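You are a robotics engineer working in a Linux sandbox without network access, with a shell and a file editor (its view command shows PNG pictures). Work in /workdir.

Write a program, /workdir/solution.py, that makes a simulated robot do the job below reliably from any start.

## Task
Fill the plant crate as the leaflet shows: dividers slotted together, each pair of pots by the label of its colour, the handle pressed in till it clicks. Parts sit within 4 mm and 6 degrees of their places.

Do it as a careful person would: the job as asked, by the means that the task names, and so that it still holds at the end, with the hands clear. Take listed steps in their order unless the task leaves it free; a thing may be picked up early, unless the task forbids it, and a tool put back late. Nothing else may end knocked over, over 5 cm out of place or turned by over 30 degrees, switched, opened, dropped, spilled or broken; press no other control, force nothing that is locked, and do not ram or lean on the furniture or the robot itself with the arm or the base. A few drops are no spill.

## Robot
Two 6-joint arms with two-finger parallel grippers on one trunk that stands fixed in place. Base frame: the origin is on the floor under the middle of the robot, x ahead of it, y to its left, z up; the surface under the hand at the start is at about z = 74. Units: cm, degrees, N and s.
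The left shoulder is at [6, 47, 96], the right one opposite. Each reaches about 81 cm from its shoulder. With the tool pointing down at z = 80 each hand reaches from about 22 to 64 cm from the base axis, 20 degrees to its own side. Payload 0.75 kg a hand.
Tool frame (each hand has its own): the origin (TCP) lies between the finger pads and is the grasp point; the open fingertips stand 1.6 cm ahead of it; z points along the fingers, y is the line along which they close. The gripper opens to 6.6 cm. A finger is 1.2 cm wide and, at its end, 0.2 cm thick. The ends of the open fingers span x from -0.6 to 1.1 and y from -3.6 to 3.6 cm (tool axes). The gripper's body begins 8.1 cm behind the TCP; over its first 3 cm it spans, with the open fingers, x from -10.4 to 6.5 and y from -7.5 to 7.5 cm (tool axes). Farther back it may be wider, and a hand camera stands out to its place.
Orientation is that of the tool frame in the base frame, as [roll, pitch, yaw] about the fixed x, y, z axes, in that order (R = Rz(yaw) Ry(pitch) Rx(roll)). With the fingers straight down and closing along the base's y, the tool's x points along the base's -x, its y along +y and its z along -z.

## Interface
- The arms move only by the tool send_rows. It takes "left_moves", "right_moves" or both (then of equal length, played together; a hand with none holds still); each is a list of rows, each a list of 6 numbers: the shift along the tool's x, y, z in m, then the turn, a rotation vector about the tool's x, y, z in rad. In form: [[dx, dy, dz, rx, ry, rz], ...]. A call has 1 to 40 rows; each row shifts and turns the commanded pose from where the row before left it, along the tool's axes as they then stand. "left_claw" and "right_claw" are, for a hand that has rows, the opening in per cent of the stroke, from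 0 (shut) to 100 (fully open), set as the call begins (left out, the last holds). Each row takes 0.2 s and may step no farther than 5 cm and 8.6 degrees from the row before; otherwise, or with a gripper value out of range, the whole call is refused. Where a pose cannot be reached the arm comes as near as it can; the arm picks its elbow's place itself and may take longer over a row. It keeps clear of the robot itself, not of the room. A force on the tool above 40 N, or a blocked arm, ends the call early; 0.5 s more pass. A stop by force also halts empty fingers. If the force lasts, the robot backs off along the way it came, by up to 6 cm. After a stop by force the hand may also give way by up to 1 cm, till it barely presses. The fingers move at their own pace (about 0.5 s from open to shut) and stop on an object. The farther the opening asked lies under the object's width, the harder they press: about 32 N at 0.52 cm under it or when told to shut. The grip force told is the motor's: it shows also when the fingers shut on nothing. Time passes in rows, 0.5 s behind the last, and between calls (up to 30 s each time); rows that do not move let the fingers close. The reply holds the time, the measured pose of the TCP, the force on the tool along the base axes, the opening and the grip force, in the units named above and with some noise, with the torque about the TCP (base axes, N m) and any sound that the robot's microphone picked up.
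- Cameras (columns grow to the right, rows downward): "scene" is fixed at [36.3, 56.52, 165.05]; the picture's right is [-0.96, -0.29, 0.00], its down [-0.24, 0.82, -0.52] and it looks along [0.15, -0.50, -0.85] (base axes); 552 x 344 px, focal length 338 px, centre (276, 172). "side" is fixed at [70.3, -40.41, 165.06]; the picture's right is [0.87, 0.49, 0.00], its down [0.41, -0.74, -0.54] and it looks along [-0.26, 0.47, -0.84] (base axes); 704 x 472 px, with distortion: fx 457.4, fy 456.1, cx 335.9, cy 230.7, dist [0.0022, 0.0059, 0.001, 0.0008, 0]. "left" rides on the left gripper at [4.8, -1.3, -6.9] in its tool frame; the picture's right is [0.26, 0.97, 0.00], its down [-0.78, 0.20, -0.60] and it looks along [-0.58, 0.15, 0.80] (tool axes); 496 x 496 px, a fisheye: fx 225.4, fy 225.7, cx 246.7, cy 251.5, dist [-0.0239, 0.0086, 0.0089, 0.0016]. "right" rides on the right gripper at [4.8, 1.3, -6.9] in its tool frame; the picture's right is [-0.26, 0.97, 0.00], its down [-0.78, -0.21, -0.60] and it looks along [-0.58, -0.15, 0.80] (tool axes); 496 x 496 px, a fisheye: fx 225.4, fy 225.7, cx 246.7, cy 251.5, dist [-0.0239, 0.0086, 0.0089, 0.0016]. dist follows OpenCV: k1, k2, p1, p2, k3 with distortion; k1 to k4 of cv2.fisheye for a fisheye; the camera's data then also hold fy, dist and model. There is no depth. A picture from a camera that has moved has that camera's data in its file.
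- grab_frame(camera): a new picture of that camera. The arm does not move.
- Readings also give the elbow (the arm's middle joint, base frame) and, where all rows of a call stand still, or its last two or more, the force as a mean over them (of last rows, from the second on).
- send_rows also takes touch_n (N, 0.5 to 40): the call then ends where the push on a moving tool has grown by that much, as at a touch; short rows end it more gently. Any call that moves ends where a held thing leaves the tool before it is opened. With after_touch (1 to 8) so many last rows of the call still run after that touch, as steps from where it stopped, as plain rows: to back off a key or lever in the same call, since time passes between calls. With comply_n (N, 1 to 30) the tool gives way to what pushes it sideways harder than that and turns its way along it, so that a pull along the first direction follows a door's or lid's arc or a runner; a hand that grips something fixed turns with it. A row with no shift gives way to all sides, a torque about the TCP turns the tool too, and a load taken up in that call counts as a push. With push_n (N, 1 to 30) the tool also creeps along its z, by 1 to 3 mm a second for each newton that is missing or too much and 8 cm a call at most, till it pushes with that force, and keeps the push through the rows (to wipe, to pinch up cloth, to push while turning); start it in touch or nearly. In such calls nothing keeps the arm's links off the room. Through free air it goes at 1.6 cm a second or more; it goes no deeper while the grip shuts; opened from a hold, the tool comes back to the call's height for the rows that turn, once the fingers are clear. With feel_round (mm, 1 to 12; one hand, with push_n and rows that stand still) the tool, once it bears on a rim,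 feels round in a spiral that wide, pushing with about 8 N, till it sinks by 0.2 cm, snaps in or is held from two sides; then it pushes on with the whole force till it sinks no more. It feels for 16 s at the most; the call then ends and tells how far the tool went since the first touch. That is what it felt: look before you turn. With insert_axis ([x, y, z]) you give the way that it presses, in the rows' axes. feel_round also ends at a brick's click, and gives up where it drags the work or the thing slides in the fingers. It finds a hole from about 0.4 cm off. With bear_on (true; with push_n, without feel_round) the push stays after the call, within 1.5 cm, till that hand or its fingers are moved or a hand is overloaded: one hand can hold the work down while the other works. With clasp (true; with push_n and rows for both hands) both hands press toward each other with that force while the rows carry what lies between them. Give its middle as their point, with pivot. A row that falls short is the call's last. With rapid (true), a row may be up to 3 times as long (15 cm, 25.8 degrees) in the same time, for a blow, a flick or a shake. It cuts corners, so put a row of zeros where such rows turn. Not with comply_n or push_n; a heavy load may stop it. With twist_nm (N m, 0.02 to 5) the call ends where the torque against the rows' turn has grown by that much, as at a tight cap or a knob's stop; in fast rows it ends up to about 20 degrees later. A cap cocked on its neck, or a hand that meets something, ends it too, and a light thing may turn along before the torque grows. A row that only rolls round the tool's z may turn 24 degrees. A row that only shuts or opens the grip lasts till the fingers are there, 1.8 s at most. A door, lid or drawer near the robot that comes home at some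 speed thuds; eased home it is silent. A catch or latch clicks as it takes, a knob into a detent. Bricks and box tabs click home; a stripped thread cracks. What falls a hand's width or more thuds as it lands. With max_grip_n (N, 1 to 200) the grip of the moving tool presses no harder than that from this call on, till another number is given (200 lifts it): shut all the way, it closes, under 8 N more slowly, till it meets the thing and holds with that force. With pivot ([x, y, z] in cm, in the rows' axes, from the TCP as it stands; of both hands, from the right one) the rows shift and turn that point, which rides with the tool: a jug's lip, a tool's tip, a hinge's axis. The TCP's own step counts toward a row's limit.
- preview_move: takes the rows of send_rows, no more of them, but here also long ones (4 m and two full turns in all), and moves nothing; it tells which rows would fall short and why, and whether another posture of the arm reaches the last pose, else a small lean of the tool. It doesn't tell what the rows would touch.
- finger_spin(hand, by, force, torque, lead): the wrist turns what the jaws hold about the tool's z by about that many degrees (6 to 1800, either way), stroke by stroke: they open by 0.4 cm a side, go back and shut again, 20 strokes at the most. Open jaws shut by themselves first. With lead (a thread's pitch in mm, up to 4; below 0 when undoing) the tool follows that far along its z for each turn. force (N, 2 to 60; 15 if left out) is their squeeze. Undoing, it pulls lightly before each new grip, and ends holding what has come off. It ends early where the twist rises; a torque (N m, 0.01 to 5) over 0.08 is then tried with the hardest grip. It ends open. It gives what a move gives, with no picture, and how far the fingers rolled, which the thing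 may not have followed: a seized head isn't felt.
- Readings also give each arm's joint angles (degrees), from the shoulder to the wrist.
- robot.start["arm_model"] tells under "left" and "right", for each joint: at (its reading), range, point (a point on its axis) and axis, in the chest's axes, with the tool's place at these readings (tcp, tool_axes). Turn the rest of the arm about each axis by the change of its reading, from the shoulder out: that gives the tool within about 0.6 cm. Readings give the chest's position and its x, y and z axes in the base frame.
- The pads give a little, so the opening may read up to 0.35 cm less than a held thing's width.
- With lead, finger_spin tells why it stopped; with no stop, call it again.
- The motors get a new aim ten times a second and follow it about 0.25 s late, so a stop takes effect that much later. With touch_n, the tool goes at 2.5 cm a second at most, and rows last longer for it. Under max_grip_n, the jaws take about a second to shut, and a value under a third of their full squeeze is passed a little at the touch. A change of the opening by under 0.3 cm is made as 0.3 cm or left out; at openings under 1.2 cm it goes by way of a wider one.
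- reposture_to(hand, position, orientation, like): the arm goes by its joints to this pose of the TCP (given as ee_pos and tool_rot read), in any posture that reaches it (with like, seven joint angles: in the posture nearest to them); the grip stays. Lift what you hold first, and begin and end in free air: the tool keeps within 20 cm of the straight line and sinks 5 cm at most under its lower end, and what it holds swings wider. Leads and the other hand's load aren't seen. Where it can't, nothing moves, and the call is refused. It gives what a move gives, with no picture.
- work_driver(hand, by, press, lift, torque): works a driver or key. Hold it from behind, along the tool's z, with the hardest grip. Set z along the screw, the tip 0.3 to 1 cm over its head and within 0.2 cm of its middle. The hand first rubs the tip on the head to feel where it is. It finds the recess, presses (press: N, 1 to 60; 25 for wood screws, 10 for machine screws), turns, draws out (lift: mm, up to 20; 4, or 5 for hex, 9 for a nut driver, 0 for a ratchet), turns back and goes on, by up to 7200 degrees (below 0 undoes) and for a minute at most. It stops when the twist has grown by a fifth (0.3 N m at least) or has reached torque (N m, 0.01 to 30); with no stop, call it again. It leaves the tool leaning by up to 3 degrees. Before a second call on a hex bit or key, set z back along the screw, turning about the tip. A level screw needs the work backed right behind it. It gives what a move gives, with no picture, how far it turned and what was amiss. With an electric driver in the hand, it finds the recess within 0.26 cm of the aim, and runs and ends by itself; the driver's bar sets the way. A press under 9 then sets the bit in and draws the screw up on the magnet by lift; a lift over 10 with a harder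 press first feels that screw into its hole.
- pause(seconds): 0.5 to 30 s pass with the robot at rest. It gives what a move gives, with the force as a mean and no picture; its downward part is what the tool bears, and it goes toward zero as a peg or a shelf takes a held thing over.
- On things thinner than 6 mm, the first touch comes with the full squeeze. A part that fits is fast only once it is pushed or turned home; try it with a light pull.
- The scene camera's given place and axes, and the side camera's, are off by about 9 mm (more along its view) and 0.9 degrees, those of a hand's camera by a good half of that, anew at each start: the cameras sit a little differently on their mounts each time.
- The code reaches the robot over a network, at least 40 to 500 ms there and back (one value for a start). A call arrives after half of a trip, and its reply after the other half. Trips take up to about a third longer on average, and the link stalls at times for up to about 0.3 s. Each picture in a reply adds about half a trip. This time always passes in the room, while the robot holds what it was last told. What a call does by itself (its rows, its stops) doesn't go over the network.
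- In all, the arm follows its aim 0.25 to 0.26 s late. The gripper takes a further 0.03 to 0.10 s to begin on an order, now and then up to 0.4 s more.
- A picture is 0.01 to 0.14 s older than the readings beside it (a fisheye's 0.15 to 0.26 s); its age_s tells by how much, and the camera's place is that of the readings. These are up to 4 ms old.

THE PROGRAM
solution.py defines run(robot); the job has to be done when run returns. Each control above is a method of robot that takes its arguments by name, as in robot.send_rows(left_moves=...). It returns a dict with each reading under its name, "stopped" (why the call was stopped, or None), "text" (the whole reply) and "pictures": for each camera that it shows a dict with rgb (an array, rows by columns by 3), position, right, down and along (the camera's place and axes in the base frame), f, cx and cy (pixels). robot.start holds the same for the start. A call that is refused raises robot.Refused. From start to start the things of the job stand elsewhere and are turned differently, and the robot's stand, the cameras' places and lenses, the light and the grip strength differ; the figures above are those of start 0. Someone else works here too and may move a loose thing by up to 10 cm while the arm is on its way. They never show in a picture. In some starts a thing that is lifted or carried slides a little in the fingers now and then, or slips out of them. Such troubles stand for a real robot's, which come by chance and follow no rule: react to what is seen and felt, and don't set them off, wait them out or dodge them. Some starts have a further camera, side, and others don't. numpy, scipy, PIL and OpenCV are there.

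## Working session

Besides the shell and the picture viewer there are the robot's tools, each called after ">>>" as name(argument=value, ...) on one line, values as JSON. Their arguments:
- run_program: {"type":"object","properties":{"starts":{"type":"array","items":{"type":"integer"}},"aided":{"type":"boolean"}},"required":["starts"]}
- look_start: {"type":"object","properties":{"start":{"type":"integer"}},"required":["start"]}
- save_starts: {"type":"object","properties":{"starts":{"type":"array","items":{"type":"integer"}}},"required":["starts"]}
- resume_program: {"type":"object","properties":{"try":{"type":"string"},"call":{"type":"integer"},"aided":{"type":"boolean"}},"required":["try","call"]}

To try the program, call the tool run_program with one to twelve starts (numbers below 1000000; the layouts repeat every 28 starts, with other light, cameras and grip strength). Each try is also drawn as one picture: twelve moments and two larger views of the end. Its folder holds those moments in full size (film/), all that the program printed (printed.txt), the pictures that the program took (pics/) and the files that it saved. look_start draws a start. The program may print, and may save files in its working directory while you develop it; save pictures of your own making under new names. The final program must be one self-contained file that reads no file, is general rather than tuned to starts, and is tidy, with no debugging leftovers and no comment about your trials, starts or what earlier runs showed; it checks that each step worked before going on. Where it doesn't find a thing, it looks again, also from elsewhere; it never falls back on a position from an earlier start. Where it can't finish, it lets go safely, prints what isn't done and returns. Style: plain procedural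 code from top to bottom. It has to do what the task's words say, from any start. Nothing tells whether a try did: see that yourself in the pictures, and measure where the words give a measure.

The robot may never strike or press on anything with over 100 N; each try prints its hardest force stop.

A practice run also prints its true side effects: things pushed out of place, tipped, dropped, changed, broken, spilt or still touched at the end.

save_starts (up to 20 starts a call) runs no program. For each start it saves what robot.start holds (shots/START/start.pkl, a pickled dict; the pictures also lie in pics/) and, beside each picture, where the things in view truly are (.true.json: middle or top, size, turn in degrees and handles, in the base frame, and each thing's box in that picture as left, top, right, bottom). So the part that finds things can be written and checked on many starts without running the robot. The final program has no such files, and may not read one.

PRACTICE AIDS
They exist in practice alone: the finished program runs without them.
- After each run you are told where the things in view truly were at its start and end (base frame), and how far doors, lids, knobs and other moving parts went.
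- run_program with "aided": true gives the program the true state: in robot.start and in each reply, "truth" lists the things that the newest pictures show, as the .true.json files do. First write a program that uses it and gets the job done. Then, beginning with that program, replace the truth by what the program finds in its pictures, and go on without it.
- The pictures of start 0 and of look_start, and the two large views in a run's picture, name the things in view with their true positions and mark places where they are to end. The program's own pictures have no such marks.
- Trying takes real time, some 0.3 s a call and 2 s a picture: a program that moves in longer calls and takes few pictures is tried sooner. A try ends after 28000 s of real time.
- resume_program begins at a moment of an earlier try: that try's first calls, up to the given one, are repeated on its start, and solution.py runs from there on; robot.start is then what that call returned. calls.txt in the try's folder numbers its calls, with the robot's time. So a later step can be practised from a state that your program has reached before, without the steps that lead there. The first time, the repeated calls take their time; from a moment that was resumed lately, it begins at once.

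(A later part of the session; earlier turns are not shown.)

```bash
cd /workdir && cat src/d_fit.py src/e_arm.py src/f_find.py
```

```text
# ---------------------------------------------------------------- fitting shapes to pictures


def camera_pose(picture):
    axes = np.transpose([picture["right"], picture["down"], picture["along"]])
    return pose(picture["position"], Rotation.from_matrix(axes).as_matrix())


def project(picture, points):
    """Pixels of points given in the camera's axes."""
    x, y, z = np.moveaxis(points, -1, 0)
    if picture.get("model") == "fisheye":
        radius = np.hypot(x, y) + 1e-9
        angle = np.arctan2(radius, z)
        scale = angle * np.polyval(list(picture["dist"][::-1]) + [1], angle ** 2) / radius
    else:
        scale = 1 / np.maximum(z, 1e-3)
    return np.stack([picture["f"] * x * scale + picture["cx"],
                     picture.get("fy", picture["f"]) * y * scale + picture["cy"]], -1)


def in_view(picture, points):
    uv = project(picture, points)
    height, width = picture["rgb"].shape[:2]
    inside = (uv > 4).all(-1) & (uv[..., 0] < width - 5) & (uv[..., 1] < height - 5) & (points[..., 2] > 0)
    if picture.get("model") == "fisheye":
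        inside &= np.hypot(uv[..., 0] - width / 2, uv[..., 1] - height / 2) < width / 2 - 8
    return inside


def colours_at(picture, uv):
    if "smooth" not in picture:
        picture["smooth"] = cv2.GaussianBlur(picture["rgb"].astype(np.float32), (0, 0), 0.7)
    grid = uv.astype(np.float32).reshape(len(uv), -1, 2)
    colour = cv2.remap(picture["smooth"], grid, None, cv2.INTER_CUBIC, borderMode=cv2.BORDER_REPLICATE)
    return colour.reshape(*uv.shape[:-1], 3)


def hidden(eye, points, things, poses, skin=0.04):
    """Which points lie behind a solid, shrunk by the skin, as seen from the eye."""
    behind = np.zeros(len(points), bool)
    ways = unit(points - eye)
    for name, thing in things.items():
        to_middle = carry(poses[name], thing["middle"]) - eye
        near = np.flatnonzero(to_middle @ to_middle - (ways @ to_middle) ** 2 < (thing["size"] + 1) ** 2)
        if not len(near):
            continue
        back = inverse(poses[name])
        start = carry(back, eye)
        rays = carry(back, points[near]) - start
        for planes, _ in thing["solids"]:
            gap = -(planes[:, :3] @ start + planes[:, 3] + skin)
            if (gap > 0).all():
                continue
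            slope = rays @ planes[:, :3].T
            at = gap / np.where(np.abs(slope) < 1e-9, 1e-9, slope)
            enter = np.where(slope < 0, at, 0).max(1)
            leave = np.where(slope >= 0, at, 1).min(1)
            behind[near] |= enter < np.minimum(leave, 1)
    return behind


def scan(picture, camera, name, things, poses, reach):
    """Edge strength across each visible edge sample of a thing, up to reach pixels to both sides."""
    edges, T, eye = things[name]["edges"], poses[name], poses[camera][:3, 3]
    back = inverse(poses[camera])
    points = carry(T, edges[:, :3])
    tangent, inward = edges[:, 3:6] @ T[:3, :3].T, edges[:, 6:9] @ T[:3, :3].T
    radius, flare, ray = edges[:, 12:13], edges[:, 13:], points - eye
    aside = np.cross(tangent, ray)
    away = (flare * (tangent * ray).sum(1)[:, None] - np.abs(radius)) / np.linalg.norm(aside, axis=1)[:, None]
    out = away * np.cross(unit(aside), tangent) + np.sign(radius) * np.sqrt(np.maximum(1 - away ** 2, 0)) * unit(aside)
    points, inward, tangent = points + np.abs(radius) * out, inward - np.abs(radius) * out, tangent + flare * out
    keep = in_view(picture, carry(back, points)) & (np.abs(away[:, 0]) < 0.9)
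    keep &= np.linalg.norm(np.cross(tangent, unit(points - eye)), axis=1) > 0.2
    keep[keep] = ~hidden(eye, points[keep], things, poses)
    if not keep.any():
        return None
    points, tangent, inward, weights = points[keep], tangent[keep], inward[keep], edges[keep, 9:12]
    uv = project(picture, carry(back, points))
    rate = np.stack([project(picture, carry(back, points + d)) - uv for d in np.eye(3) * 1e-3], -1) * 1e3
    along = unit(np.einsum("nij,nj->ni", rate, tangent))
    across = np.c_[-along[:, 1], along[:, 0]]
    rate = np.einsum("ni,nij->nj", across, rate)
    side = np.where((rate * inward).sum(1) < 0, -1, 1)[:, None]
    across, rate = across * side, rate * side
    offsets = np.arange(-2 * reach - 2, 2 * reach + 3) / 2
    lanes = uv[:, None] + offsets[:, None] * across[:, None]
    colour = sum(colours_at(picture, lanes + k * along[:, None]) for k in (-0.8, 0, 0.8)) / 3
    change = colour[:, 2:] - colour[:, :-2]
    strength = np.where(weights.any(1)[:, None], np.einsum("nkc,nc->nk", change, weights),
                        np.linalg.norm(change, axis=2) * 0.6)
    level = (colour.mean((1, 2))[:, None] + 40) / 170
    return {"camera": camera, "name": name, "points": points, "rate": rate, "uv": uv, "across": across,
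            "index": np.flatnonzero(keep), "strength": np.maximum(strength, 0) / level}


def nearest_edges(strength):
    """Offset in pixels and trust of the likeliest edge on each scan line."""
    middle = strength.shape[1] // 2
    inner = strength[:, 1:-1]
    peak = (inner >= strength[:, :-2]) & (inner > strength[:, 2:]) & (inner > 3)
    far = (np.arange(1, strength.shape[1] - 1) - middle) / middle
    merit = peak * inner / (inner + 15) * np.exp(-1.5 * far ** 2)
    best = merit.argmax(1) + 1
    before, top, after = (strength[np.arange(len(best)), best + k] for k in (-1, 0, 1))
    shift = 0.5 * (before - after) / np.minimum(before - 2 * top + after, -1e-6)
    return (best + np.clip(shift, -1, 1) - middle) / 2, (merit.max(1) > 0) * top / (top + 10)


def edge_jacobian(lines, poses, free):
    J = np.zeros((len(lines["points"]), 6 * len(free)))
    for name, sign in ((lines["name"], 1), (lines["camera"], -1)):
        if name in free:
            k = 6 * free.index(name)
            J[:, k:k + 6] += sign * np.c_[lines["rate"], np.cross(lines["points"] - poses[name][:3, 3], lines["rate"])]
    return J


def tie(a, b, expected, shift, angle, at=(0, 0, 0)):
    """Belief that b stands at the expected pose in a: spreads in cm and degrees, about a point or axes fixed in b."""
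    spread = np.r_[np.broadcast_to(shift, 3), np.radians(np.broadcast_to(angle, 3))]
    at = pose(at) if np.ndim(at) == 1 else at
    return a, b, expected @ at, spread, at


def tie_equations(ties, poses, free):
    H, g = np.eye(6 * len(free)) * 1e-6, np.zeros(6 * len(free))
    for a, b, expected, spread, at in ties:
        A, B = poses[a] @ expected, poses[b] @ at
        to_own = np.kron(np.eye(2), A[:3, :3].T) / spread[:, None]
        J = np.zeros((6, 6 * len(free)))
        for name, sign in ((b, 1), (a, -1)):
            if name in free:
                k = 6 * free.index(name)
                lever = np.eye(6)
                lever[:3, 3:] = -skew(B[:3, 3] - poses[name][:3, 3])
                J[:, k:k + 6] += sign * to_own @ lever
        H += J.T @ J
        g -= J.T @ (to_own @ step_between(A, B))
    return H, g


def scan_all(views, things, poses, reach):
    found = [scan(picture, camera, name, things, poses, reach) for picture, camera, names in views for name in names]
    return [lines for lines in found if lines is not None]


def apply_step(poses, free, step):
    for k, name in enumerate(free):
        poses[name] = nudge(poses[name], step[6 * k:6 * k + 6])


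def search(views, things, poses, free, ties, reach):
    """Coarse fit: draws poses from what the ties allow and narrows down on those that meet most edges."""
    found = scan_all(views, things, poses, reach)
    if not found:
        return
    J = np.vstack([edge_jacobian(lines, poses, free) for lines in found])
    strength = np.vstack([lines["strength"] for lines in found])
    random = np.random.default_rng(0)
    pick = random.permutation(len(J))[:400]
    J, strength = J[pick], strength[pick] / (strength[pick] + 12)
    H, g = tie_equations(ties, poses, free)
    expected = np.linalg.solve(H, g)
    mean, cov = expected, np.linalg.inv(H)
    rows, last = np.arange(len(J)), strength.shape[1] - 1
    for blur in np.geomspace(max(1.0, reach / 6), 0.7, 7):
        merit = gaussian_filter1d(strength, 2 * blur, axis=1, mode="constant")
        merit[:, [0, -1]] = 0
        steps = random.multivariate_normal(mean, cov, 1500, check_valid="ignore")
        column = np.clip(np.rint(2 * steps @ J.T).astype(int) + last // 2, 0, last)
        score = merit[rows, column].mean(1)
        doubt = np.einsum("ni,ij,nj->n", steps - expected, H, steps - expected)
        best = steps[np.argsort(0.002 * doubt * score.max() - score)[:40]]
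        mean, cov = best.mean(0), 1.5 * np.cov(best.T) + 0.02 * cov
    apply_step(poses, free, best[:10].mean(0))


def refine(views, things, poses, free, ties, reaches=(4, 3, 2, 2)):
    """Fine fit of the free poses. Returns for each camera and thing: edges met, and edges in view."""
    tally = {}
    for reach in reaches:
        found = scan_all(views, things, poses, reach)
        if not found:
            break
        J = np.vstack([edge_jacobian(lines, poses, free) for lines in found])
        offset, trust = np.hstack([nearest_edges(lines["strength"]) for lines in found])
        H, g = tie_equations(ties, poses, free)
        step = np.zeros(len(g))
        for width in np.geomspace(reach / 2, 0.2 * reach + 0.1, 5):
            weight = trust / (1 + ((offset - J @ step) / width) ** 2) ** 2
            step = np.linalg.solve(H + J.T @ (weight[:, None] * J), g + J.T @ (weight * offset))
        apply_step(poses, free, step)
        met = (np.abs(offset - J @ step) < 0.9) & (trust > 0.3)
        for lines, part in zip(found, np.split(met, np.cumsum([len(lines["uv"]) for lines in found]))):
            tally[lines["camera"], lines["name"]] = (int(part.sum()), len(part))
    return tally

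# ---------------------------------------------------------------- arms
# A hand has three poses: as commanded, as read from its motors, and as it truly is.
# The command lies off the reading by the arm's sag, and on the move also by each joint's friction.
# The truth lies off the reading by a bias (joint offsets and a small rest), learnt from pictures.

JOINTS = [0, 1, 3, 4, 5, 6]
DOWN = np.diag([-1.0, 1.0, -1.0])
STROKE = 6.6
WRIST = 20.0
REACH = 59.2
SHOULDER = 1
LEVERS = np.array([55.0, 55.0, 30.0, 15.0, 20.0, 7.0])
# For each joint: a fixed part, and a part for each cm of the level distance to the hand's weight.
SAG = np.radians([[0, 0.35, -0.4, 0, 0, 0], [0, -0.0326, 0, -0.055, -0.026, 0]])
FRICTION = np.radians([[0.19, 0.26, 0.47, 0.2, 0.27, 0.2], [0, 0.0188, 0, 0, 0, 0]])


class Trouble(Exception):
    """A step of the job that could not be done."""


def forward(hand, joints):
    """Tool pose at these joint angles (rad), and how each joint moves the tool."""
    T, axes, points = np.eye(4), [], []
    for axis, point, angle in zip(hand.axes, hand.points, joints - hand.zero):
        axes.append(T[:3, :3] @ axis)
        points.append(carry(T, point))
        R = cv2.Rodrigues(axis * angle)[0]
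        T = T @ pose(point - R @ point, R)
    T = T @ hand.tool_at_zero
    return T, np.c_[np.cross(axes, T[:3, 3] - points), axes].T


def joints_for(hand, T, joints):
    scale = np.repeat([1 / WRIST, 1], 3)
    for _ in range(30):
        now, J = forward(hand, joints)
        J = J * scale[:, None]
        step = np.linalg.solve(J.T @ J + 1e-4 * np.eye(6), J.T @ (scale * step_between(now, T)))
        joints = joints + step * min(1, 0.3 / (np.abs(step).max() + 1e-12))
        joints = np.clip(joints, *hand.limits.T)
        if np.abs(step).max() < 1e-5:
            break
    return joints


def stretch(hand, T):
    """Distance from shoulder to wrist for tool poses; a low wrist counts more, as the shoulder's range ends."""
    arm = T[..., :3, 3] - WRIST * T[..., :3, 2] - hand.points[SHOULDER]
    return np.linalg.norm(arm, axis=-1) + 0.25 * np.maximum(0, -arm[..., 2])


def reachable(hand, T, limit=REACH):
    """T, drawn toward the shoulder as far as need be."""
    T = T.copy()
    while stretch(hand, T) > limit:
        T[:2, 3] += 0.5 * unit(hand.points[SHOULDER, :2] - T[:2, 3])
    return T


def command_for(hand, aim, joints, strain=0.0):
    """The command that keeps the tool at the aim, against this share (-1 to 1) of each joint's friction."""
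    T, J = forward(hand, joints)
    levers = np.cross(J[3:].T, 10 * T[:3, 2])[:, 2] - J[2]
    fixed, loaded = SAG + strain * FRICTION
    return nudge(aim, J @ (fixed + loaded * levers + hand.trim))


def take_readings(hand, reply):
    hand.read = pose(reply[hand.name + "_ee_pos"], turn(*reply[hand.name + "_tool_rot"]))
    hand.joints = np.radians(reply[hand.name + "_joint angles"])[JOINTS]
    hand.gap = reply[hand.name + "_finger_gap"]


def make_hand(robot, name):
    model = robot.start["arm_model"][name]
    chest = np.array(robot.start["chest position"])
    hand = SimpleNamespace(robot=robot, name=name, side=1 if name == "left" else -1, holds=None, grip=None)
    hand.axes = unit(np.array(model["axis"])[JOINTS])
    hand.points = np.array(model["point"])[JOINTS] + chest
    hand.zero = np.radians(model["at"])[JOINTS]
    hand.limits = np.radians(model["range"])[JOINTS]
    hand.tool_at_zero = pose(model["tcp"] + chest, Rotation.from_matrix(np.transpose(model["tool_axes"])).as_matrix())
    take_readings(hand, robot.start)
    hand.trim, hand.bias = np.zeros(6), np.zeros(12)
    hand.aim, hand.command = hand.read, command_for(hand, hand.read, hand.joints)
    hand.bias_doubt = np.diag(np.r_[np.radians([0.7, 0.7, 1.2, 2, 2.5, 4]), [0.2] * 3, np.radians([0.4] * 3)] ** 2)
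    hand.mount = hand.given_mount = inverse(hand.read) @ camera_pose(robot.start["pictures"][name])
    return hand


def bias_map(hand, joints):
    return np.c_[forward(hand, joints)[1], np.eye(6)]


def true_pose(hand):
    return nudge(hand.read, bias_map(hand, hand.joints) @ hand.bias)


def reading_for(hand, T, joints):
    """What the motors read when the tool truly is at T."""
    read = T
    for _ in range(2):
        joints = joints_for(hand, read, joints)
        read = nudge(T, -bias_map(hand, joints) @ hand.bias)
    return read


def learn_bias(hand, seen):
    """Takes in that a picture showed the tool at this pose."""
    H, doubt = bias_map(hand, hand.joints), hand.bias_doubt
    doubt[6:, 6:] += np.diag(np.r_[[0.1] * 3, np.radians([0.25] * 3)] ** 2)
    gain = doubt @ H.T @ np.linalg.inv(H @ doubt @ H.T + np.diag(np.r_[[0.005] * 3, [2e-4] * 3] ** 2))
    hand.bias = hand.bias + gain @ (step_between(hand.read, seen) - H @ hand.bias)
    hand.bias_doubt = doubt - gain @ H @ doubt


def send(hand, commands, gap=None, **options):
    """Leads the command through these poses, a row for each where the step allows it."""
    rows, at = [], hand.command
    for T in commands:
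        step = step_between(at, T)
        count = int(max(1, np.ceil(np.linalg.norm(step[:3]) / 4.8), np.ceil(np.linalg.norm(step[3:]) / 0.14)))
        for _ in range(count):
            rows.append((np.r_[step[:3] @ at[:3, :3] / 100, step[3:] @ at[:3, :3]] / count).tolist())
            at = nudge(at, step / count)
    if gap is not None:
        options[hand.name + "_claw"] = float(np.clip(100 * gap / STROKE, 0, 100))
    for first in range(0, len(rows), 40):
        reply = hand.robot.send_rows(**{hand.name + "_moves": rows[first:first + 40]}, **options)
        take_readings(hand, reply)
        hand.command = at
        reply["short"] = reply["stopped"] or any("out of reach" in key for key in reply)
        if reply["short"]:
            hand.command = hand.aim = hand.read
            break
    return reply


def paces(length, pace, easing):
    """The shares of a way that its rows end at; when easing, the last ones get shorter."""
    left = [0.0]
    while left[-1] < length or len(left) < 2:
        left.append(left[-1] + (min(pace, 0.3 + left[-1]) if easing else pace))
    return 1 - np.array(left[-2::-1]) / left[-1]


def stroke(hand, stops, pace=2.5, blocked=False, **options):
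    """Moves the tool through true poses, pace cm a row, with each joint's friction added on the way.
    Unless the way may be blocked, what it then falls short by trims the sag."""
    aim, strain, commands = hand.aim, np.zeros(6), []
    joints = joints_for(hand, aim, hand.joints)
    for k, (T, speed) in enumerate(zip(stops, np.broadcast_to(pace, len(stops)))):
        start, step = aim, step_between(aim, reading_for(hand, T, joints))
        length = max(np.linalg.norm(step[:3]), np.degrees(np.linalg.norm(step[3:])) * speed / min(7, 1 + 3 * speed))
        for part in paces(length, speed, k == len(stops) - 1):
            aim = nudge(start, step * part)
            before, joints = joints, joints_for(hand, aim, joints)
            strain = np.clip(strain + (joints - before) * LEVERS / 0.06, -1, 1)
            commands.append(command_for(hand, aim, joints, strain))
    hand.aim = aim
    reply = send(hand, commands + commands[-1:] * 2 + [command_for(hand, aim, joints)], **options)
    if not blocked and not reply["short"]:
        lag = np.linalg.lstsq(forward(hand, joints)[1], step_between(hand.read, aim), rcond=1e-3)[0]
        hand.trim = np.clip(hand.trim + 0.35 * np.clip(lag, -0.008, 0.008) * (np.abs(strain) == 1), -0.012, 0.012)
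        hand.aim = hand.read
    return reply


def miss(hand, T):
    """How far the tool is from T, counting a turn by what it does 10 cm away."""
    step = step_between(true_pose(hand), T)
    return max(np.linalg.norm(step[:3]), 10 * np.linalg.norm(step[3:]))


def move(hand, stops, within=1.0, pace=2.5, **options):
    """A stroke, and further ones until the tool is that near to the last stop."""
    reply = stroke(hand, stops, pace, **options)
    for _ in range(3):
        if reply["short"] or miss(hand, stops[-1]) < within:
            break
        reply = stroke(hand, stops[-1:], np.min(pace))
    return reply


def set_gap(hand, gap, **options):
    return send(hand, [hand.command] * 2, gap, **options)


def facing(yaw, lean=0.0):
    """Fingers down, the camera looking along yaw, the fingertips leaning that way too."""
    return turn(0, -lean, yaw) @ DOWN


# ---------------------------------------------------------------- finding things from afar

CELL = 0.5


def level_grid(half_x, half_y):
    x, y = np.meshgrid(np.arange(-half_x, half_x + 0.1, CELL), np.arange(-half_y, half_y + 0.1, CELL), indexing="ij")
    return np.stack([x, y, 0 * x], -1)


def top_view(picture, camera, points):
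    """The picture's colours at a grid of points, and where it shows them."""
    points = carry(inverse(camera), points)
    return colours_at(picture, project(picture, points)), in_view(picture, points)


def blueness(colour):
    return (colour[..., 2] - colour[..., 0]) / (colour.sum(-1) + 60)


def find_rectangle(views, grid, half_x, half_y, margin, yaws):
    """Pose of the rectangle that stands out most from its margin in these top views (values, where seen)."""
    spots = level_grid(*[np.ceil(np.hypot(half_x, half_y) + margin)] * 2)
    best = (-np.inf, None)
    for yaw in yaws:
        outside = (np.abs(spots @ turn(z=yaw))[..., :2] - (half_x, half_y)).max(-1)
        inner, outer = ((outside > low) & (outside <= low + margin) for low in (-margin, 0))
        score = 0
        for values, seen in views:
            means = []
            for band in (inner, outer):
                total, share = (cv2.filter2D(layer.astype(np.float32), -1, band / band.sum(),
                                             borderType=cv2.BORDER_CONSTANT) for layer in (values * seen, seen))
                means.append(total / (share + 1e-3))
            score = score + (means[0] - means[1]) * share
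        at = np.unravel_index(np.argmax(score), score.shape)
        if score[at] > best[0]:
            best = (score[at], pose(grid[at], turn(z=yaw)))
    return best[1]


def guess_board(pictures):
    grid = level_grid(45, 75) + (48, 0, BOARD_TOP)
    views = []
    for picture in pictures:
        colour, seen = top_view(picture, camera_pose(picture), grid)
        views.append((blueness(colour), seen & (colour.max(-1) > 60)))
    return find_rectangle(views, grid, 16, 43, 4, range(-30, 31, 3))
```

```bash
cd /workdir && cat src/g_look.py src/h_track.py src/i_handle.py
```

```text
# ---------------------------------------------------------------- keeping track of things
# job.things holds the shapes and job.poses the poses of all that is known; a hand's pose is its camera's.
# job.seats holds the pose in the crate of each part that is already in it.


def trace(*words):
    print(*words)


def shoot(job, hand):
    picture = job.robot.grab_frame(camera=hand.name)["pictures"][hand.name]
    hand.read = camera_pose(picture) @ inverse(hand.given_mount)
    return picture


def place_riders(job):
    """Brings the poses of what rides on a hand or in the crate up to date."""
    for hand in job.hands:
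        job.poses[hand.name] = true_pose(hand) @ hand.mount
        job.things[hand.name] = gripper_shape(hand.gap, inverse(hand.mount))
        if hand.holds:
            job.poses[hand.holds] = true_pose(hand) @ hand.grip
    for name, seat in job.seats.items():
        job.poses[name] = job.poses["crate"] @ seat


def stays(job, name, shift, angle, at=(0, 0, 0)):
    """Belief that a thing is about where it is thought to be."""
    return tie("board", name, inverse(job.poses["board"]) @ job.poses[name], shift, angle, at)


def standing(job, name, shift, angle):
    return stays(job, name, (shift, shift, 0.01), (0.03, 0.03, angle))


def camera_stays(job, hand, shift, angle):
    return stays(job, hand.name, shift, angle, inverse(hand.mount)[:3, 3])


def share(tally, name):
    """Which share of a thing's edges in view was met; none where too few were in view."""
    met, seen = np.sum([(0, 0)] + [count for (_, thing), count in tally.items() if thing == name], axis=0)
    return met / max(seen, 20)


def calibrate_camera(hand, shots):
    """Finds how the camera sits on the hand from the fingers' edges in these (picture, opening)."""
    things = {k: finger_edges(gap) for k, (_, gap) in enumerate(shots)}
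    views = [(picture, "camera", [k]) for k, (picture, _) in enumerate(shots)]
    ties = [tie(0, "camera", hand.given_mount, 0.7, 0.35)]
    best = -1
    for reach in (20, 40, 60, 90):
        poses = {**dict.fromkeys(things, np.eye(4)), "camera": hand.given_mount}
        for width in (reach, reach // 2, 10):
            search(views, things, poses, ["camera"], ties, width)
        met, seen = np.sum(list(refine(views, things, poses, ["camera"], ties).values()), axis=0)
        if met / seen > best:
            best, hand.mount = met / seen, poses["camera"]
        if best > 0.85:
            break
    return best


def lookout(job, hand, along, yaw=0.0):
    """Tool pose from which a hand's camera overlooks the board's whole depth."""
    return reachable(hand, job.poses["board"] @ pose((-8, along, 21), facing(yaw, 20)), REACH - 1)


def aimed_at(views, names):
    return [(picture, camera, names) for picture, camera, _ in views]


def locate_camera(job, hand, view, shift, angle):
    """Wide search for a camera's pose among known things, from further starting poses while few edges are met."""
    things, poses, camera = job.things, job.poses, hand.name
    belief, first = camera_stays(job, hand, shift, angle), poses[camera]
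    random, best = np.random.default_rng(0), (0, first)
    for attempt in range(15):
        poses[camera] = nudge(first, random.normal(size=6) * belief[3] * 0.7 * (attempt > 0))
        for reach, part in ((60, 0.8), (25, 0.35), (10, 0.12)):
            search([view], things, poses, [camera], [camera_stays(job, hand, part * shift, part * angle)], reach)
        tally = refine([view], things, poses, [camera], [belief], (6, 4, 3, 2))
        met, seen = np.sum([(0, 0), *tally.values()], axis=0)
        best = max(best, (met / max(seen, 100), poses[camera]), key=lambda fit: fit[0])
        if best[0] > 0.62:
            break
    trace("locate", camera, attempt, round(best[0], 2))
    poses[camera] = best[1]
    return best[0]


def settle_base(job):
    """Sets the board, with all that is known on it, where both arms' readings agree best with their pictures."""
    poses = job.poses
    ties = [tie("base", "board", poses["board"], (3, 3, 0.2), (0.2, 0.2, 4))]
    ties += [tie("base", hand.name, hand.read @ hand.mount, 0.4, 2.5, inverse(hand.mount)[:3, 3]) for hand in job.hands]
    poses["base"] = np.eye(4)
    for _ in range(3):
        apply_step(poses, ["base"], np.linalg.solve(*tie_equations(ties, poses, ["base"])))
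    back = inverse(poses.pop("base"))
    for name in poses:
        poses[name] = back @ poses[name]
    for hand in job.hands:
        learn_bias(hand, poses[hand.name] @ inverse(hand.mount))


def find_crate(job, views):
    """Looks for the crate all over the board."""
    board = job.poses["board"]
    grid = level_grid(16, 43) + (0, 0, RIM / 2)
    tops = [top_view(picture, inverse(board) @ job.poses[camera], grid) for picture, camera, _ in views]
    tops = [(-blueness(colour), seen & (colour.max(-1) > 80)) for colour, seen in tops]
    job.poses["crate"] = board @ pose((0, 0, -RIM / 2)) @ find_rectangle(tops, grid, 7.5, 10.8, 2.5, range(-40, 41, 5))
    job.things["crate"] = crate_shape()
    views = aimed_at(views, ["crate"])
    for reach, shift, angle in ((30, 1.5, 5), (10, 0.4, 1.5)):
        search(views, job.things, job.poses, ["crate"], [standing(job, "crate", shift, angle)], reach)
    return share(refine(views, job.things, job.poses, ["crate"], [standing(job, "crate", 1, 3)], (6, 4, 3, 2)), "crate")


def balanced(job, picture, camera, points):
    """Colours at these points, rid of the picture's cast by way of the board's blue, and where they are in view."""
    colour, seen = top_view(picture, job.poses[camera], carry(job.poses["board"], level_grid(16, 43)[::4, ::4]))
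    blue = colour[seen & (blueness(colour) >= np.median(blueness(colour)[seen]))]
    colour, seen = top_view(picture, job.poses[camera], points)
    return colour * BOARD_BLUE / np.median(blue, axis=0), seen


def covered(eye, points, things, poses):
    """Which of these points have one of the things in front of them or right behind."""
    beyond = points + 8 * unit(points - eye)
    return hidden(eye, beyond.reshape(-1, 3), things, poses, -0.5).reshape(points.shape[:-1])


def lying(place, yaw):
    """Pose of a pot on its side on a level surface, its middle over this place, its plant toward yaw."""
    return pose(place, turn(z=yaw)) @ pose((0, 0, 2.03), turn(y=79.5)) @ pose((0, 0, -2.2))


def fit_pot(job, views, start, reach, shift):
    name = "pot"
    things, poses = {**job.things, name: pot_shape()}, {**job.poses, name: start}
    views = aimed_at(views, [name])
    level = pose(rotation=start[:3, :3].T @ poses["board"][:3, :3])
    upright = start[2, 2] > 0.9
    for width, spread in ((reach, shift), (6, 0.3)):
        belief = [tie("board", name, inverse(poses["board"]) @ poses[name], (spread, spread, 0.03),
                      (0.1, 0.1, 0.1 if upright else 12 * spread), pose((0, 0, 2.2)) @ level)]
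        search(views, things, poses, [name], belief, width)
    return share(refine(views, things, poses, [name], belief, (3, 2)), name), poses[name]


def tints(colour):
    """How far a balanced colour is that of a purple, green or yellow plant, or of clay: each from 0 to 1."""
    red, green, blue = np.moveaxis((colour + 5) / (colour + 5).sum(-1, keepdims=True), -1, 0)
    lead = [np.minimum(red, blue - 0.02) - green, green - np.maximum(red, blue) - 0.02,
            np.minimum(green - blue - 0.1, np.minimum(green - red + 0.12, red - green + 0.01)),
            np.minimum(red - green - 0.1, green - blue)]
    return np.clip(np.stack(lead, -1) / 0.03, 0, 1)


def tint_of(job, views, points, blind):
    """Votes for each of the three colours at these points, which the blind things may hide."""
    votes = np.zeros(3)
    for picture, camera, _ in views:
        colour, seen = balanced(job, picture, camera, points)
        seen[seen] = ~hidden(job.poses[camera][:3, 3], points[seen], *blind)
        votes += tints(colour)[seen][:, :3].sum(0)
    return votes


def find_pots(job, views, count):
    """Up to so many pots that aren't known yet: their poses, and the votes for their plants' colours."""
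    board = job.poses["board"]
    spots = level_grid(26, 53)[::2, ::2]
    grid = carry(board, spots + (0, 0, 3.3))
    eyes, signs, sights = [job.poses[camera][:3, 3] for _, camera, _ in views], [], []
    for eye, (picture, camera, _) in zip(eyes, views):
        colour, seen = balanced(job, picture, camera, grid)
        sights.append(seen & ~covered(eye, grid, job.things, job.poses))
        signs.append(tints(colour).max(-1) * sights[-1])
    found = []
    for _ in range(count + 8):
        merit = cv2.GaussianBlur(np.sum(signs, 0) / np.maximum(np.sum(sights, 0), 1), (0, 0), 1.4)
        at = np.unravel_index(np.argmax(merit), merit.shape)
        if len(found) == count or merit[at] < 0.15:
            break
        place = spots[at]
        floors = [z for z, possible in ((0, (np.abs(place[:2]) < (18, 45)).all()),
                                        (-BOARD_THICKNESS, (np.abs(place[:2]) > (15, 42)).any())) if possible]
        fits = [fit_pot(job, views, board @ pose(place + (0, 0, z)), 24, 1.3) for z in floors]
        if max(met for met, _ in fits) < 0.6:
            fits += [fit_pot(job, views, board @ lying(place + (0, 0, z), yaw), 20, 1.0)
                     for z in floors for yaw in range(0, 360, 45)]
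        met, T = max(fits, key=lambda fit: fit[0])
        middle = carry(T, (0, 0, 2.2))
        trace("  pot?", place[:2], round(merit[at], 2), round(met, 2), carry(inverse(board), middle), round(T[2, 2], 2))
        is_pot = met > 0.45 and all(np.linalg.norm(carry(other, (0, 0, 2.2)) - middle) > 3.5 for other, _ in found)
        if is_pot:
            clay = {"pot": shape([], pot_shape()["solids"][:1])}
            plant = np.vstack([level_grid(1.5, 1.5) * 0.8 + (0, 0, z) for z in (5, 5.8)])
            found.append((T, tint_of(job, views, carry(T, plant), ({**job.things, **clay}, {**job.poses, "pot": T}))))
        for eye, sign in zip(eyes, signs):
            sign[np.linalg.norm(spots - place, axis=-1) < 2] = 0
            sign[is_pot & covered(eye, grid, {"pot": pot_shape()}, {"pot": T})] = 0
    return found


def note_grip(hand, grip):
    """Keeps a held part's pose in the tool, rid of what the flat pads rule out; only the round handle can roll."""
    rolls = hand.holds == "handle"
    off = step_between(np.eye(4), inverse(hand.grasp) @ inverse(grip)) * (1, 0, 1, rolls, 1, rolls)
    hand.grip = inverse(hand.grasp @ nudge(np.eye(4), off))


def gripped(job, hand, shift, angle):
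    """Belief that a held part lies flat between the fingers, where it may have slid and swung."""
    axes, roll = inverse(hand.grip), 0.4
    if hand.holds == "handle":
        across = unit(axes[:3, 1] * (1, 0, 1))
        axes, roll = pose(axes[:3, 3], np.c_[(0, 1, 0), across, np.cross((0, 1, 0), across)]), angle
    return tie(hand.name, hand.holds, inverse(hand.mount) @ hand.grip, (shift, 0.04, shift), (roll, angle, 0.4), axes)


def look(job, hands, loose=(), slip=1.0):
    """Takes a picture with each of these hands, and fits to them their poses, the crate, what the hands hold
    and the loose things, each given as a belief. Returns the share of each thing's edges that was met."""
    things, poses = job.things, job.poses
    job.views = views = [(shoot(job, hand), hand.name, ["board", "crate"]) for hand in hands]
    place_riders(job)
    ties = [camera_stays(job, hand, 0.3, 0.9) for hand in hands] + [standing(job, "crate", 0.4, 1.5)]
    for view, belief in zip(views, ties):
        search([view], things, poses, [view[1]], [belief], 18)
    holders = [hand for hand in hands if hand.holds]
    for hand in holders:
        poses[hand.holds] = poses[hand.name] @ inverse(hand.mount) @ hand.grip
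    loose = list(loose) + [gripped(job, hand, 0.15 * slip, 1.5 * slip) for hand in holders]
    for belief in ties[-1:] + loose:
        if belief[1] in job.seats:
            poses[belief[1]] = poses["crate"] @ job.seats[belief[1]]
        reach = int(np.clip(50 * belief[3][:3].max(), 8, 40))
        search(aimed_at(views, [belief[1]]), things, poses, [belief[1]], [belief], reach)
    ties += loose
    free = [belief[1] for belief in ties]
    tally = refine(aimed_at(views, ["board"] + free[len(hands):]), things, poses, free, ties, (5, 3, 2, 2))
    met = {name: share(tally, name) for name in things}
    for hand in hands:
        tool = poses[hand.name] @ inverse(hand.mount)
        if hand.holds and met[hand.holds] > 0.35:
            note_grip(hand, inverse(tool) @ poses[hand.holds])
        learn_bias(hand, tool)
    for name in set(free) & set(job.seats):
        if met[name] > 0.35:
            job.seats[name] = inverse(poses["crate"]) @ poses[name]
    place_riders(job)
    trace_look(job, tally)
    return met


def rack_parts():
    """The parts in the rack: shape, and pose on the board."""
    parts = {"long divider": (divider_shape(10, (-3.3, 3.3), False), pose((5, RACK_Y, 0.3))),
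             "handle": (handle_shape(), pose((12.98, RACK_Y, 0.4), turn(y=-1.6)))}
    for name, x in (("first short divider", -3), ("second short divider", 1)):
        parts[name] = (divider_shape(6.7, (0,), True), pose((x, RACK_Y, 0.3)))
    for k in range(3):
        parts[f"label {k + 1}"] = (label_shape(), pose((-11, RACK_Y + 7.5 * (k - 1), 0.3)))
    return parts


def racked(job, name):
    return stays(job, name, (0.05, 0.25, 0.02), (0.3, 1.0, 0.3))


def get_ready(job, hand, along, yaw):
    """Brings a hand over the board and finds how its camera sits on it. Returns a picture."""
    shots = [(job.robot.start["pictures"][hand.name], hand.gap)]
    stroke(hand, [lookout(job, hand, along, yaw)], TRAVEL, gap=2.0)
    for _ in range(3):
        shots.append((shoot(job, hand), hand.gap))
        set_gap(hand, STROKE)
        shots.append((shoot(job, hand), hand.gap))
        met = calibrate_camera(hand, shots)
        trace(hand.name, "cal", round(met, 2))
        if met > 0.6:
            return shots[-1][0]
        shots = []
        stroke(hand, [raised(true_pose(hand), 3)], gap=4.0)
    raise Trouble(f"the {hand.name} camera doesn't make out its fingers")


def survey(job):
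    """Gets to know the arms and cameras, the board with its rack, and the crate."""
    job.things["board"], job.poses["board"] = board_shape(), guess_board(job.robot.start["pictures"].values())
    for name, (form, place) in rack_parts().items():
        job.things[name], job.poses[name] = form, job.poses["board"] @ place
    left, right = job.hands
    pictures = [get_ready(job, left, 18, -10), get_ready(job, right, -12, 15)]
    place_riders(job)
    job.views = [(pictures[0], "left", ["board", "long divider"]), (pictures[1], "right", ["board", "crate"])]
    locate_camera(job, left, job.views[0], 2, 3.5)
    trace("crate", round(find_crate(job, job.views[:1]), 2))
    locate_camera(job, right, job.views[1], 2.5, 4)
    settle_base(job)


def note_pots(job):
    """Adds the pots that the last pictures show and that aren't known yet."""
    for T, votes in find_pots(job, job.views, 6 - len(job.pots)):
        name = next(f"pot {k}" for k in range(1, 7) if f"pot {k}" not in job.pots)
        job.things[name], job.poses[name], job.pots[name] = pot_shape(), T, votes
        trace(name, carry(inverse(job.poses["board"]), T[:3, 3]), round(T[2, 2], 2), votes.round())


def gather_pots(job):
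    """Looks over the board from one place after another till all six pots are known."""
    left, right = job.hands
    note_pots(job)
    for hand, along, yaw in ((right, -30, 0), (right, -36, -35), (right, -20, 45), (left, 12, -45), (right, -8, -30),
                             (left, 30, 0), (right, -40, 30)):
        if len(job.pots) == 6:
            break
        travel(job, hand, [lookout(job, hand, along, yaw)], gap=STROKE)
        look(job, [hand])
        note_pots(job)


# ---------------------------------------------------------------- handling
# A grasp is the tool's pose in a part's axes.

TRAVEL = 4.0
CRUISE = 11.5
SOFT_GRIP = 10
HARD_GRIP = 200


def fingertips_at(place, rotation):
    return pose(place, rotation) @ pose((-0.28, 0, -TIP))


def aloft(job, hand, T, height):
    """T, raised till the fingertips and what they hold are that high over the board."""
    points = carry(hand.grip, job.things[hand.holds]["corners"]) if hand.holds else [(0, 0, TIP)]
    T = raised(T, max(0, job.poses["board"][2, 3] + height - carry(T, points)[:, 2].min()))
    return reachable(hand, T, REACH + 0.5)


def travel(job, hand, stops, height=CRUISE, **options):
    """Up, across and down to these stops."""
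    way = [aloft(job, hand, T, height) for T in (true_pose(hand), stops[0])]
    return stroke(hand, way + stops, [2.5, TRAVEL] + [2.0] * len(stops), **options)


@lru_cache
def leaning(grasp_at):
    return np.array([grasp_at(lean) for lean in range(60)])


def least_lean(hand, grasp_at, places):
    """The least lean at which a kind of grasp is within reach at all of the part's places."""
    need = np.max([stretch(hand, T @ leaning(grasp_at)) for T in places], axis=0)
    return int(np.argmax(need <= REACH)) if need.min() <= REACH else len(need)


def grasp_for(hand, grasp_at, places, lean):
    return grasp_at(np.clip(least_lean(hand, grasp_at, places), lean, 45))


def feet_of(job, hand, target, feet):
    """Where the held part's feet stand off their places, in the axes of its target."""
    return carry(inverse(target) @ true_pose(hand) @ hand.grip, feet) - feet


def take(job, hand, name, grasp, belief, gap, width, force, height=CRUISE, tip=np.eye(4)):
    """Finds a part near its known place and shuts the fingers on it. Tells whether they hold it."""
    travel(job, hand, [reachable(hand, backed(job.poses[name] @ tip @ grasp, 4.5), REACH + 0.5)], height, gap=gap)
    for _ in range(2):
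        if look(job, [hand], [belief(job, name)])[name] < 0.4:
            return False
        T = job.poses[name] @ tip @ grasp
        if miss(hand, backed(T, 4.5)) < 1.2:
            break
        move(hand, [backed(T, 4.5)], 0.5, 1.5)
    move(hand, [backed(T, 2.5), T], 0.3, 1.0)
    trace("   grasp miss", step_between(T, true_pose(hand)) * MM)
    set_gap(hand, 0, max_grip_n=force)
    trace("   gap", hand.gap)
    if abs(hand.gap - width) > 0.3:
        return False
    hand.holds, hand.grasp = name, grasp
    note_grip(hand, inverse(true_pose(hand)) @ job.poses[name])
    return look(job, [hand])[name] > 0.35


def let_go(job, hand, gap, back=4.5):
    """Opens the fingers and draws them back."""
    place_riders(job)
    hand.holds, hand.aim = None, hand.read
    set_gap(hand, gap)
    T = true_pose(hand)
    stroke(hand, [backed(T, 1.5), reachable(hand, backed(T, back), REACH + 0.5)], [0.8, 2.0])


def seated(job, name, shift, angle):
    return tie("crate", name, job.seats[name], shift, angle)
```

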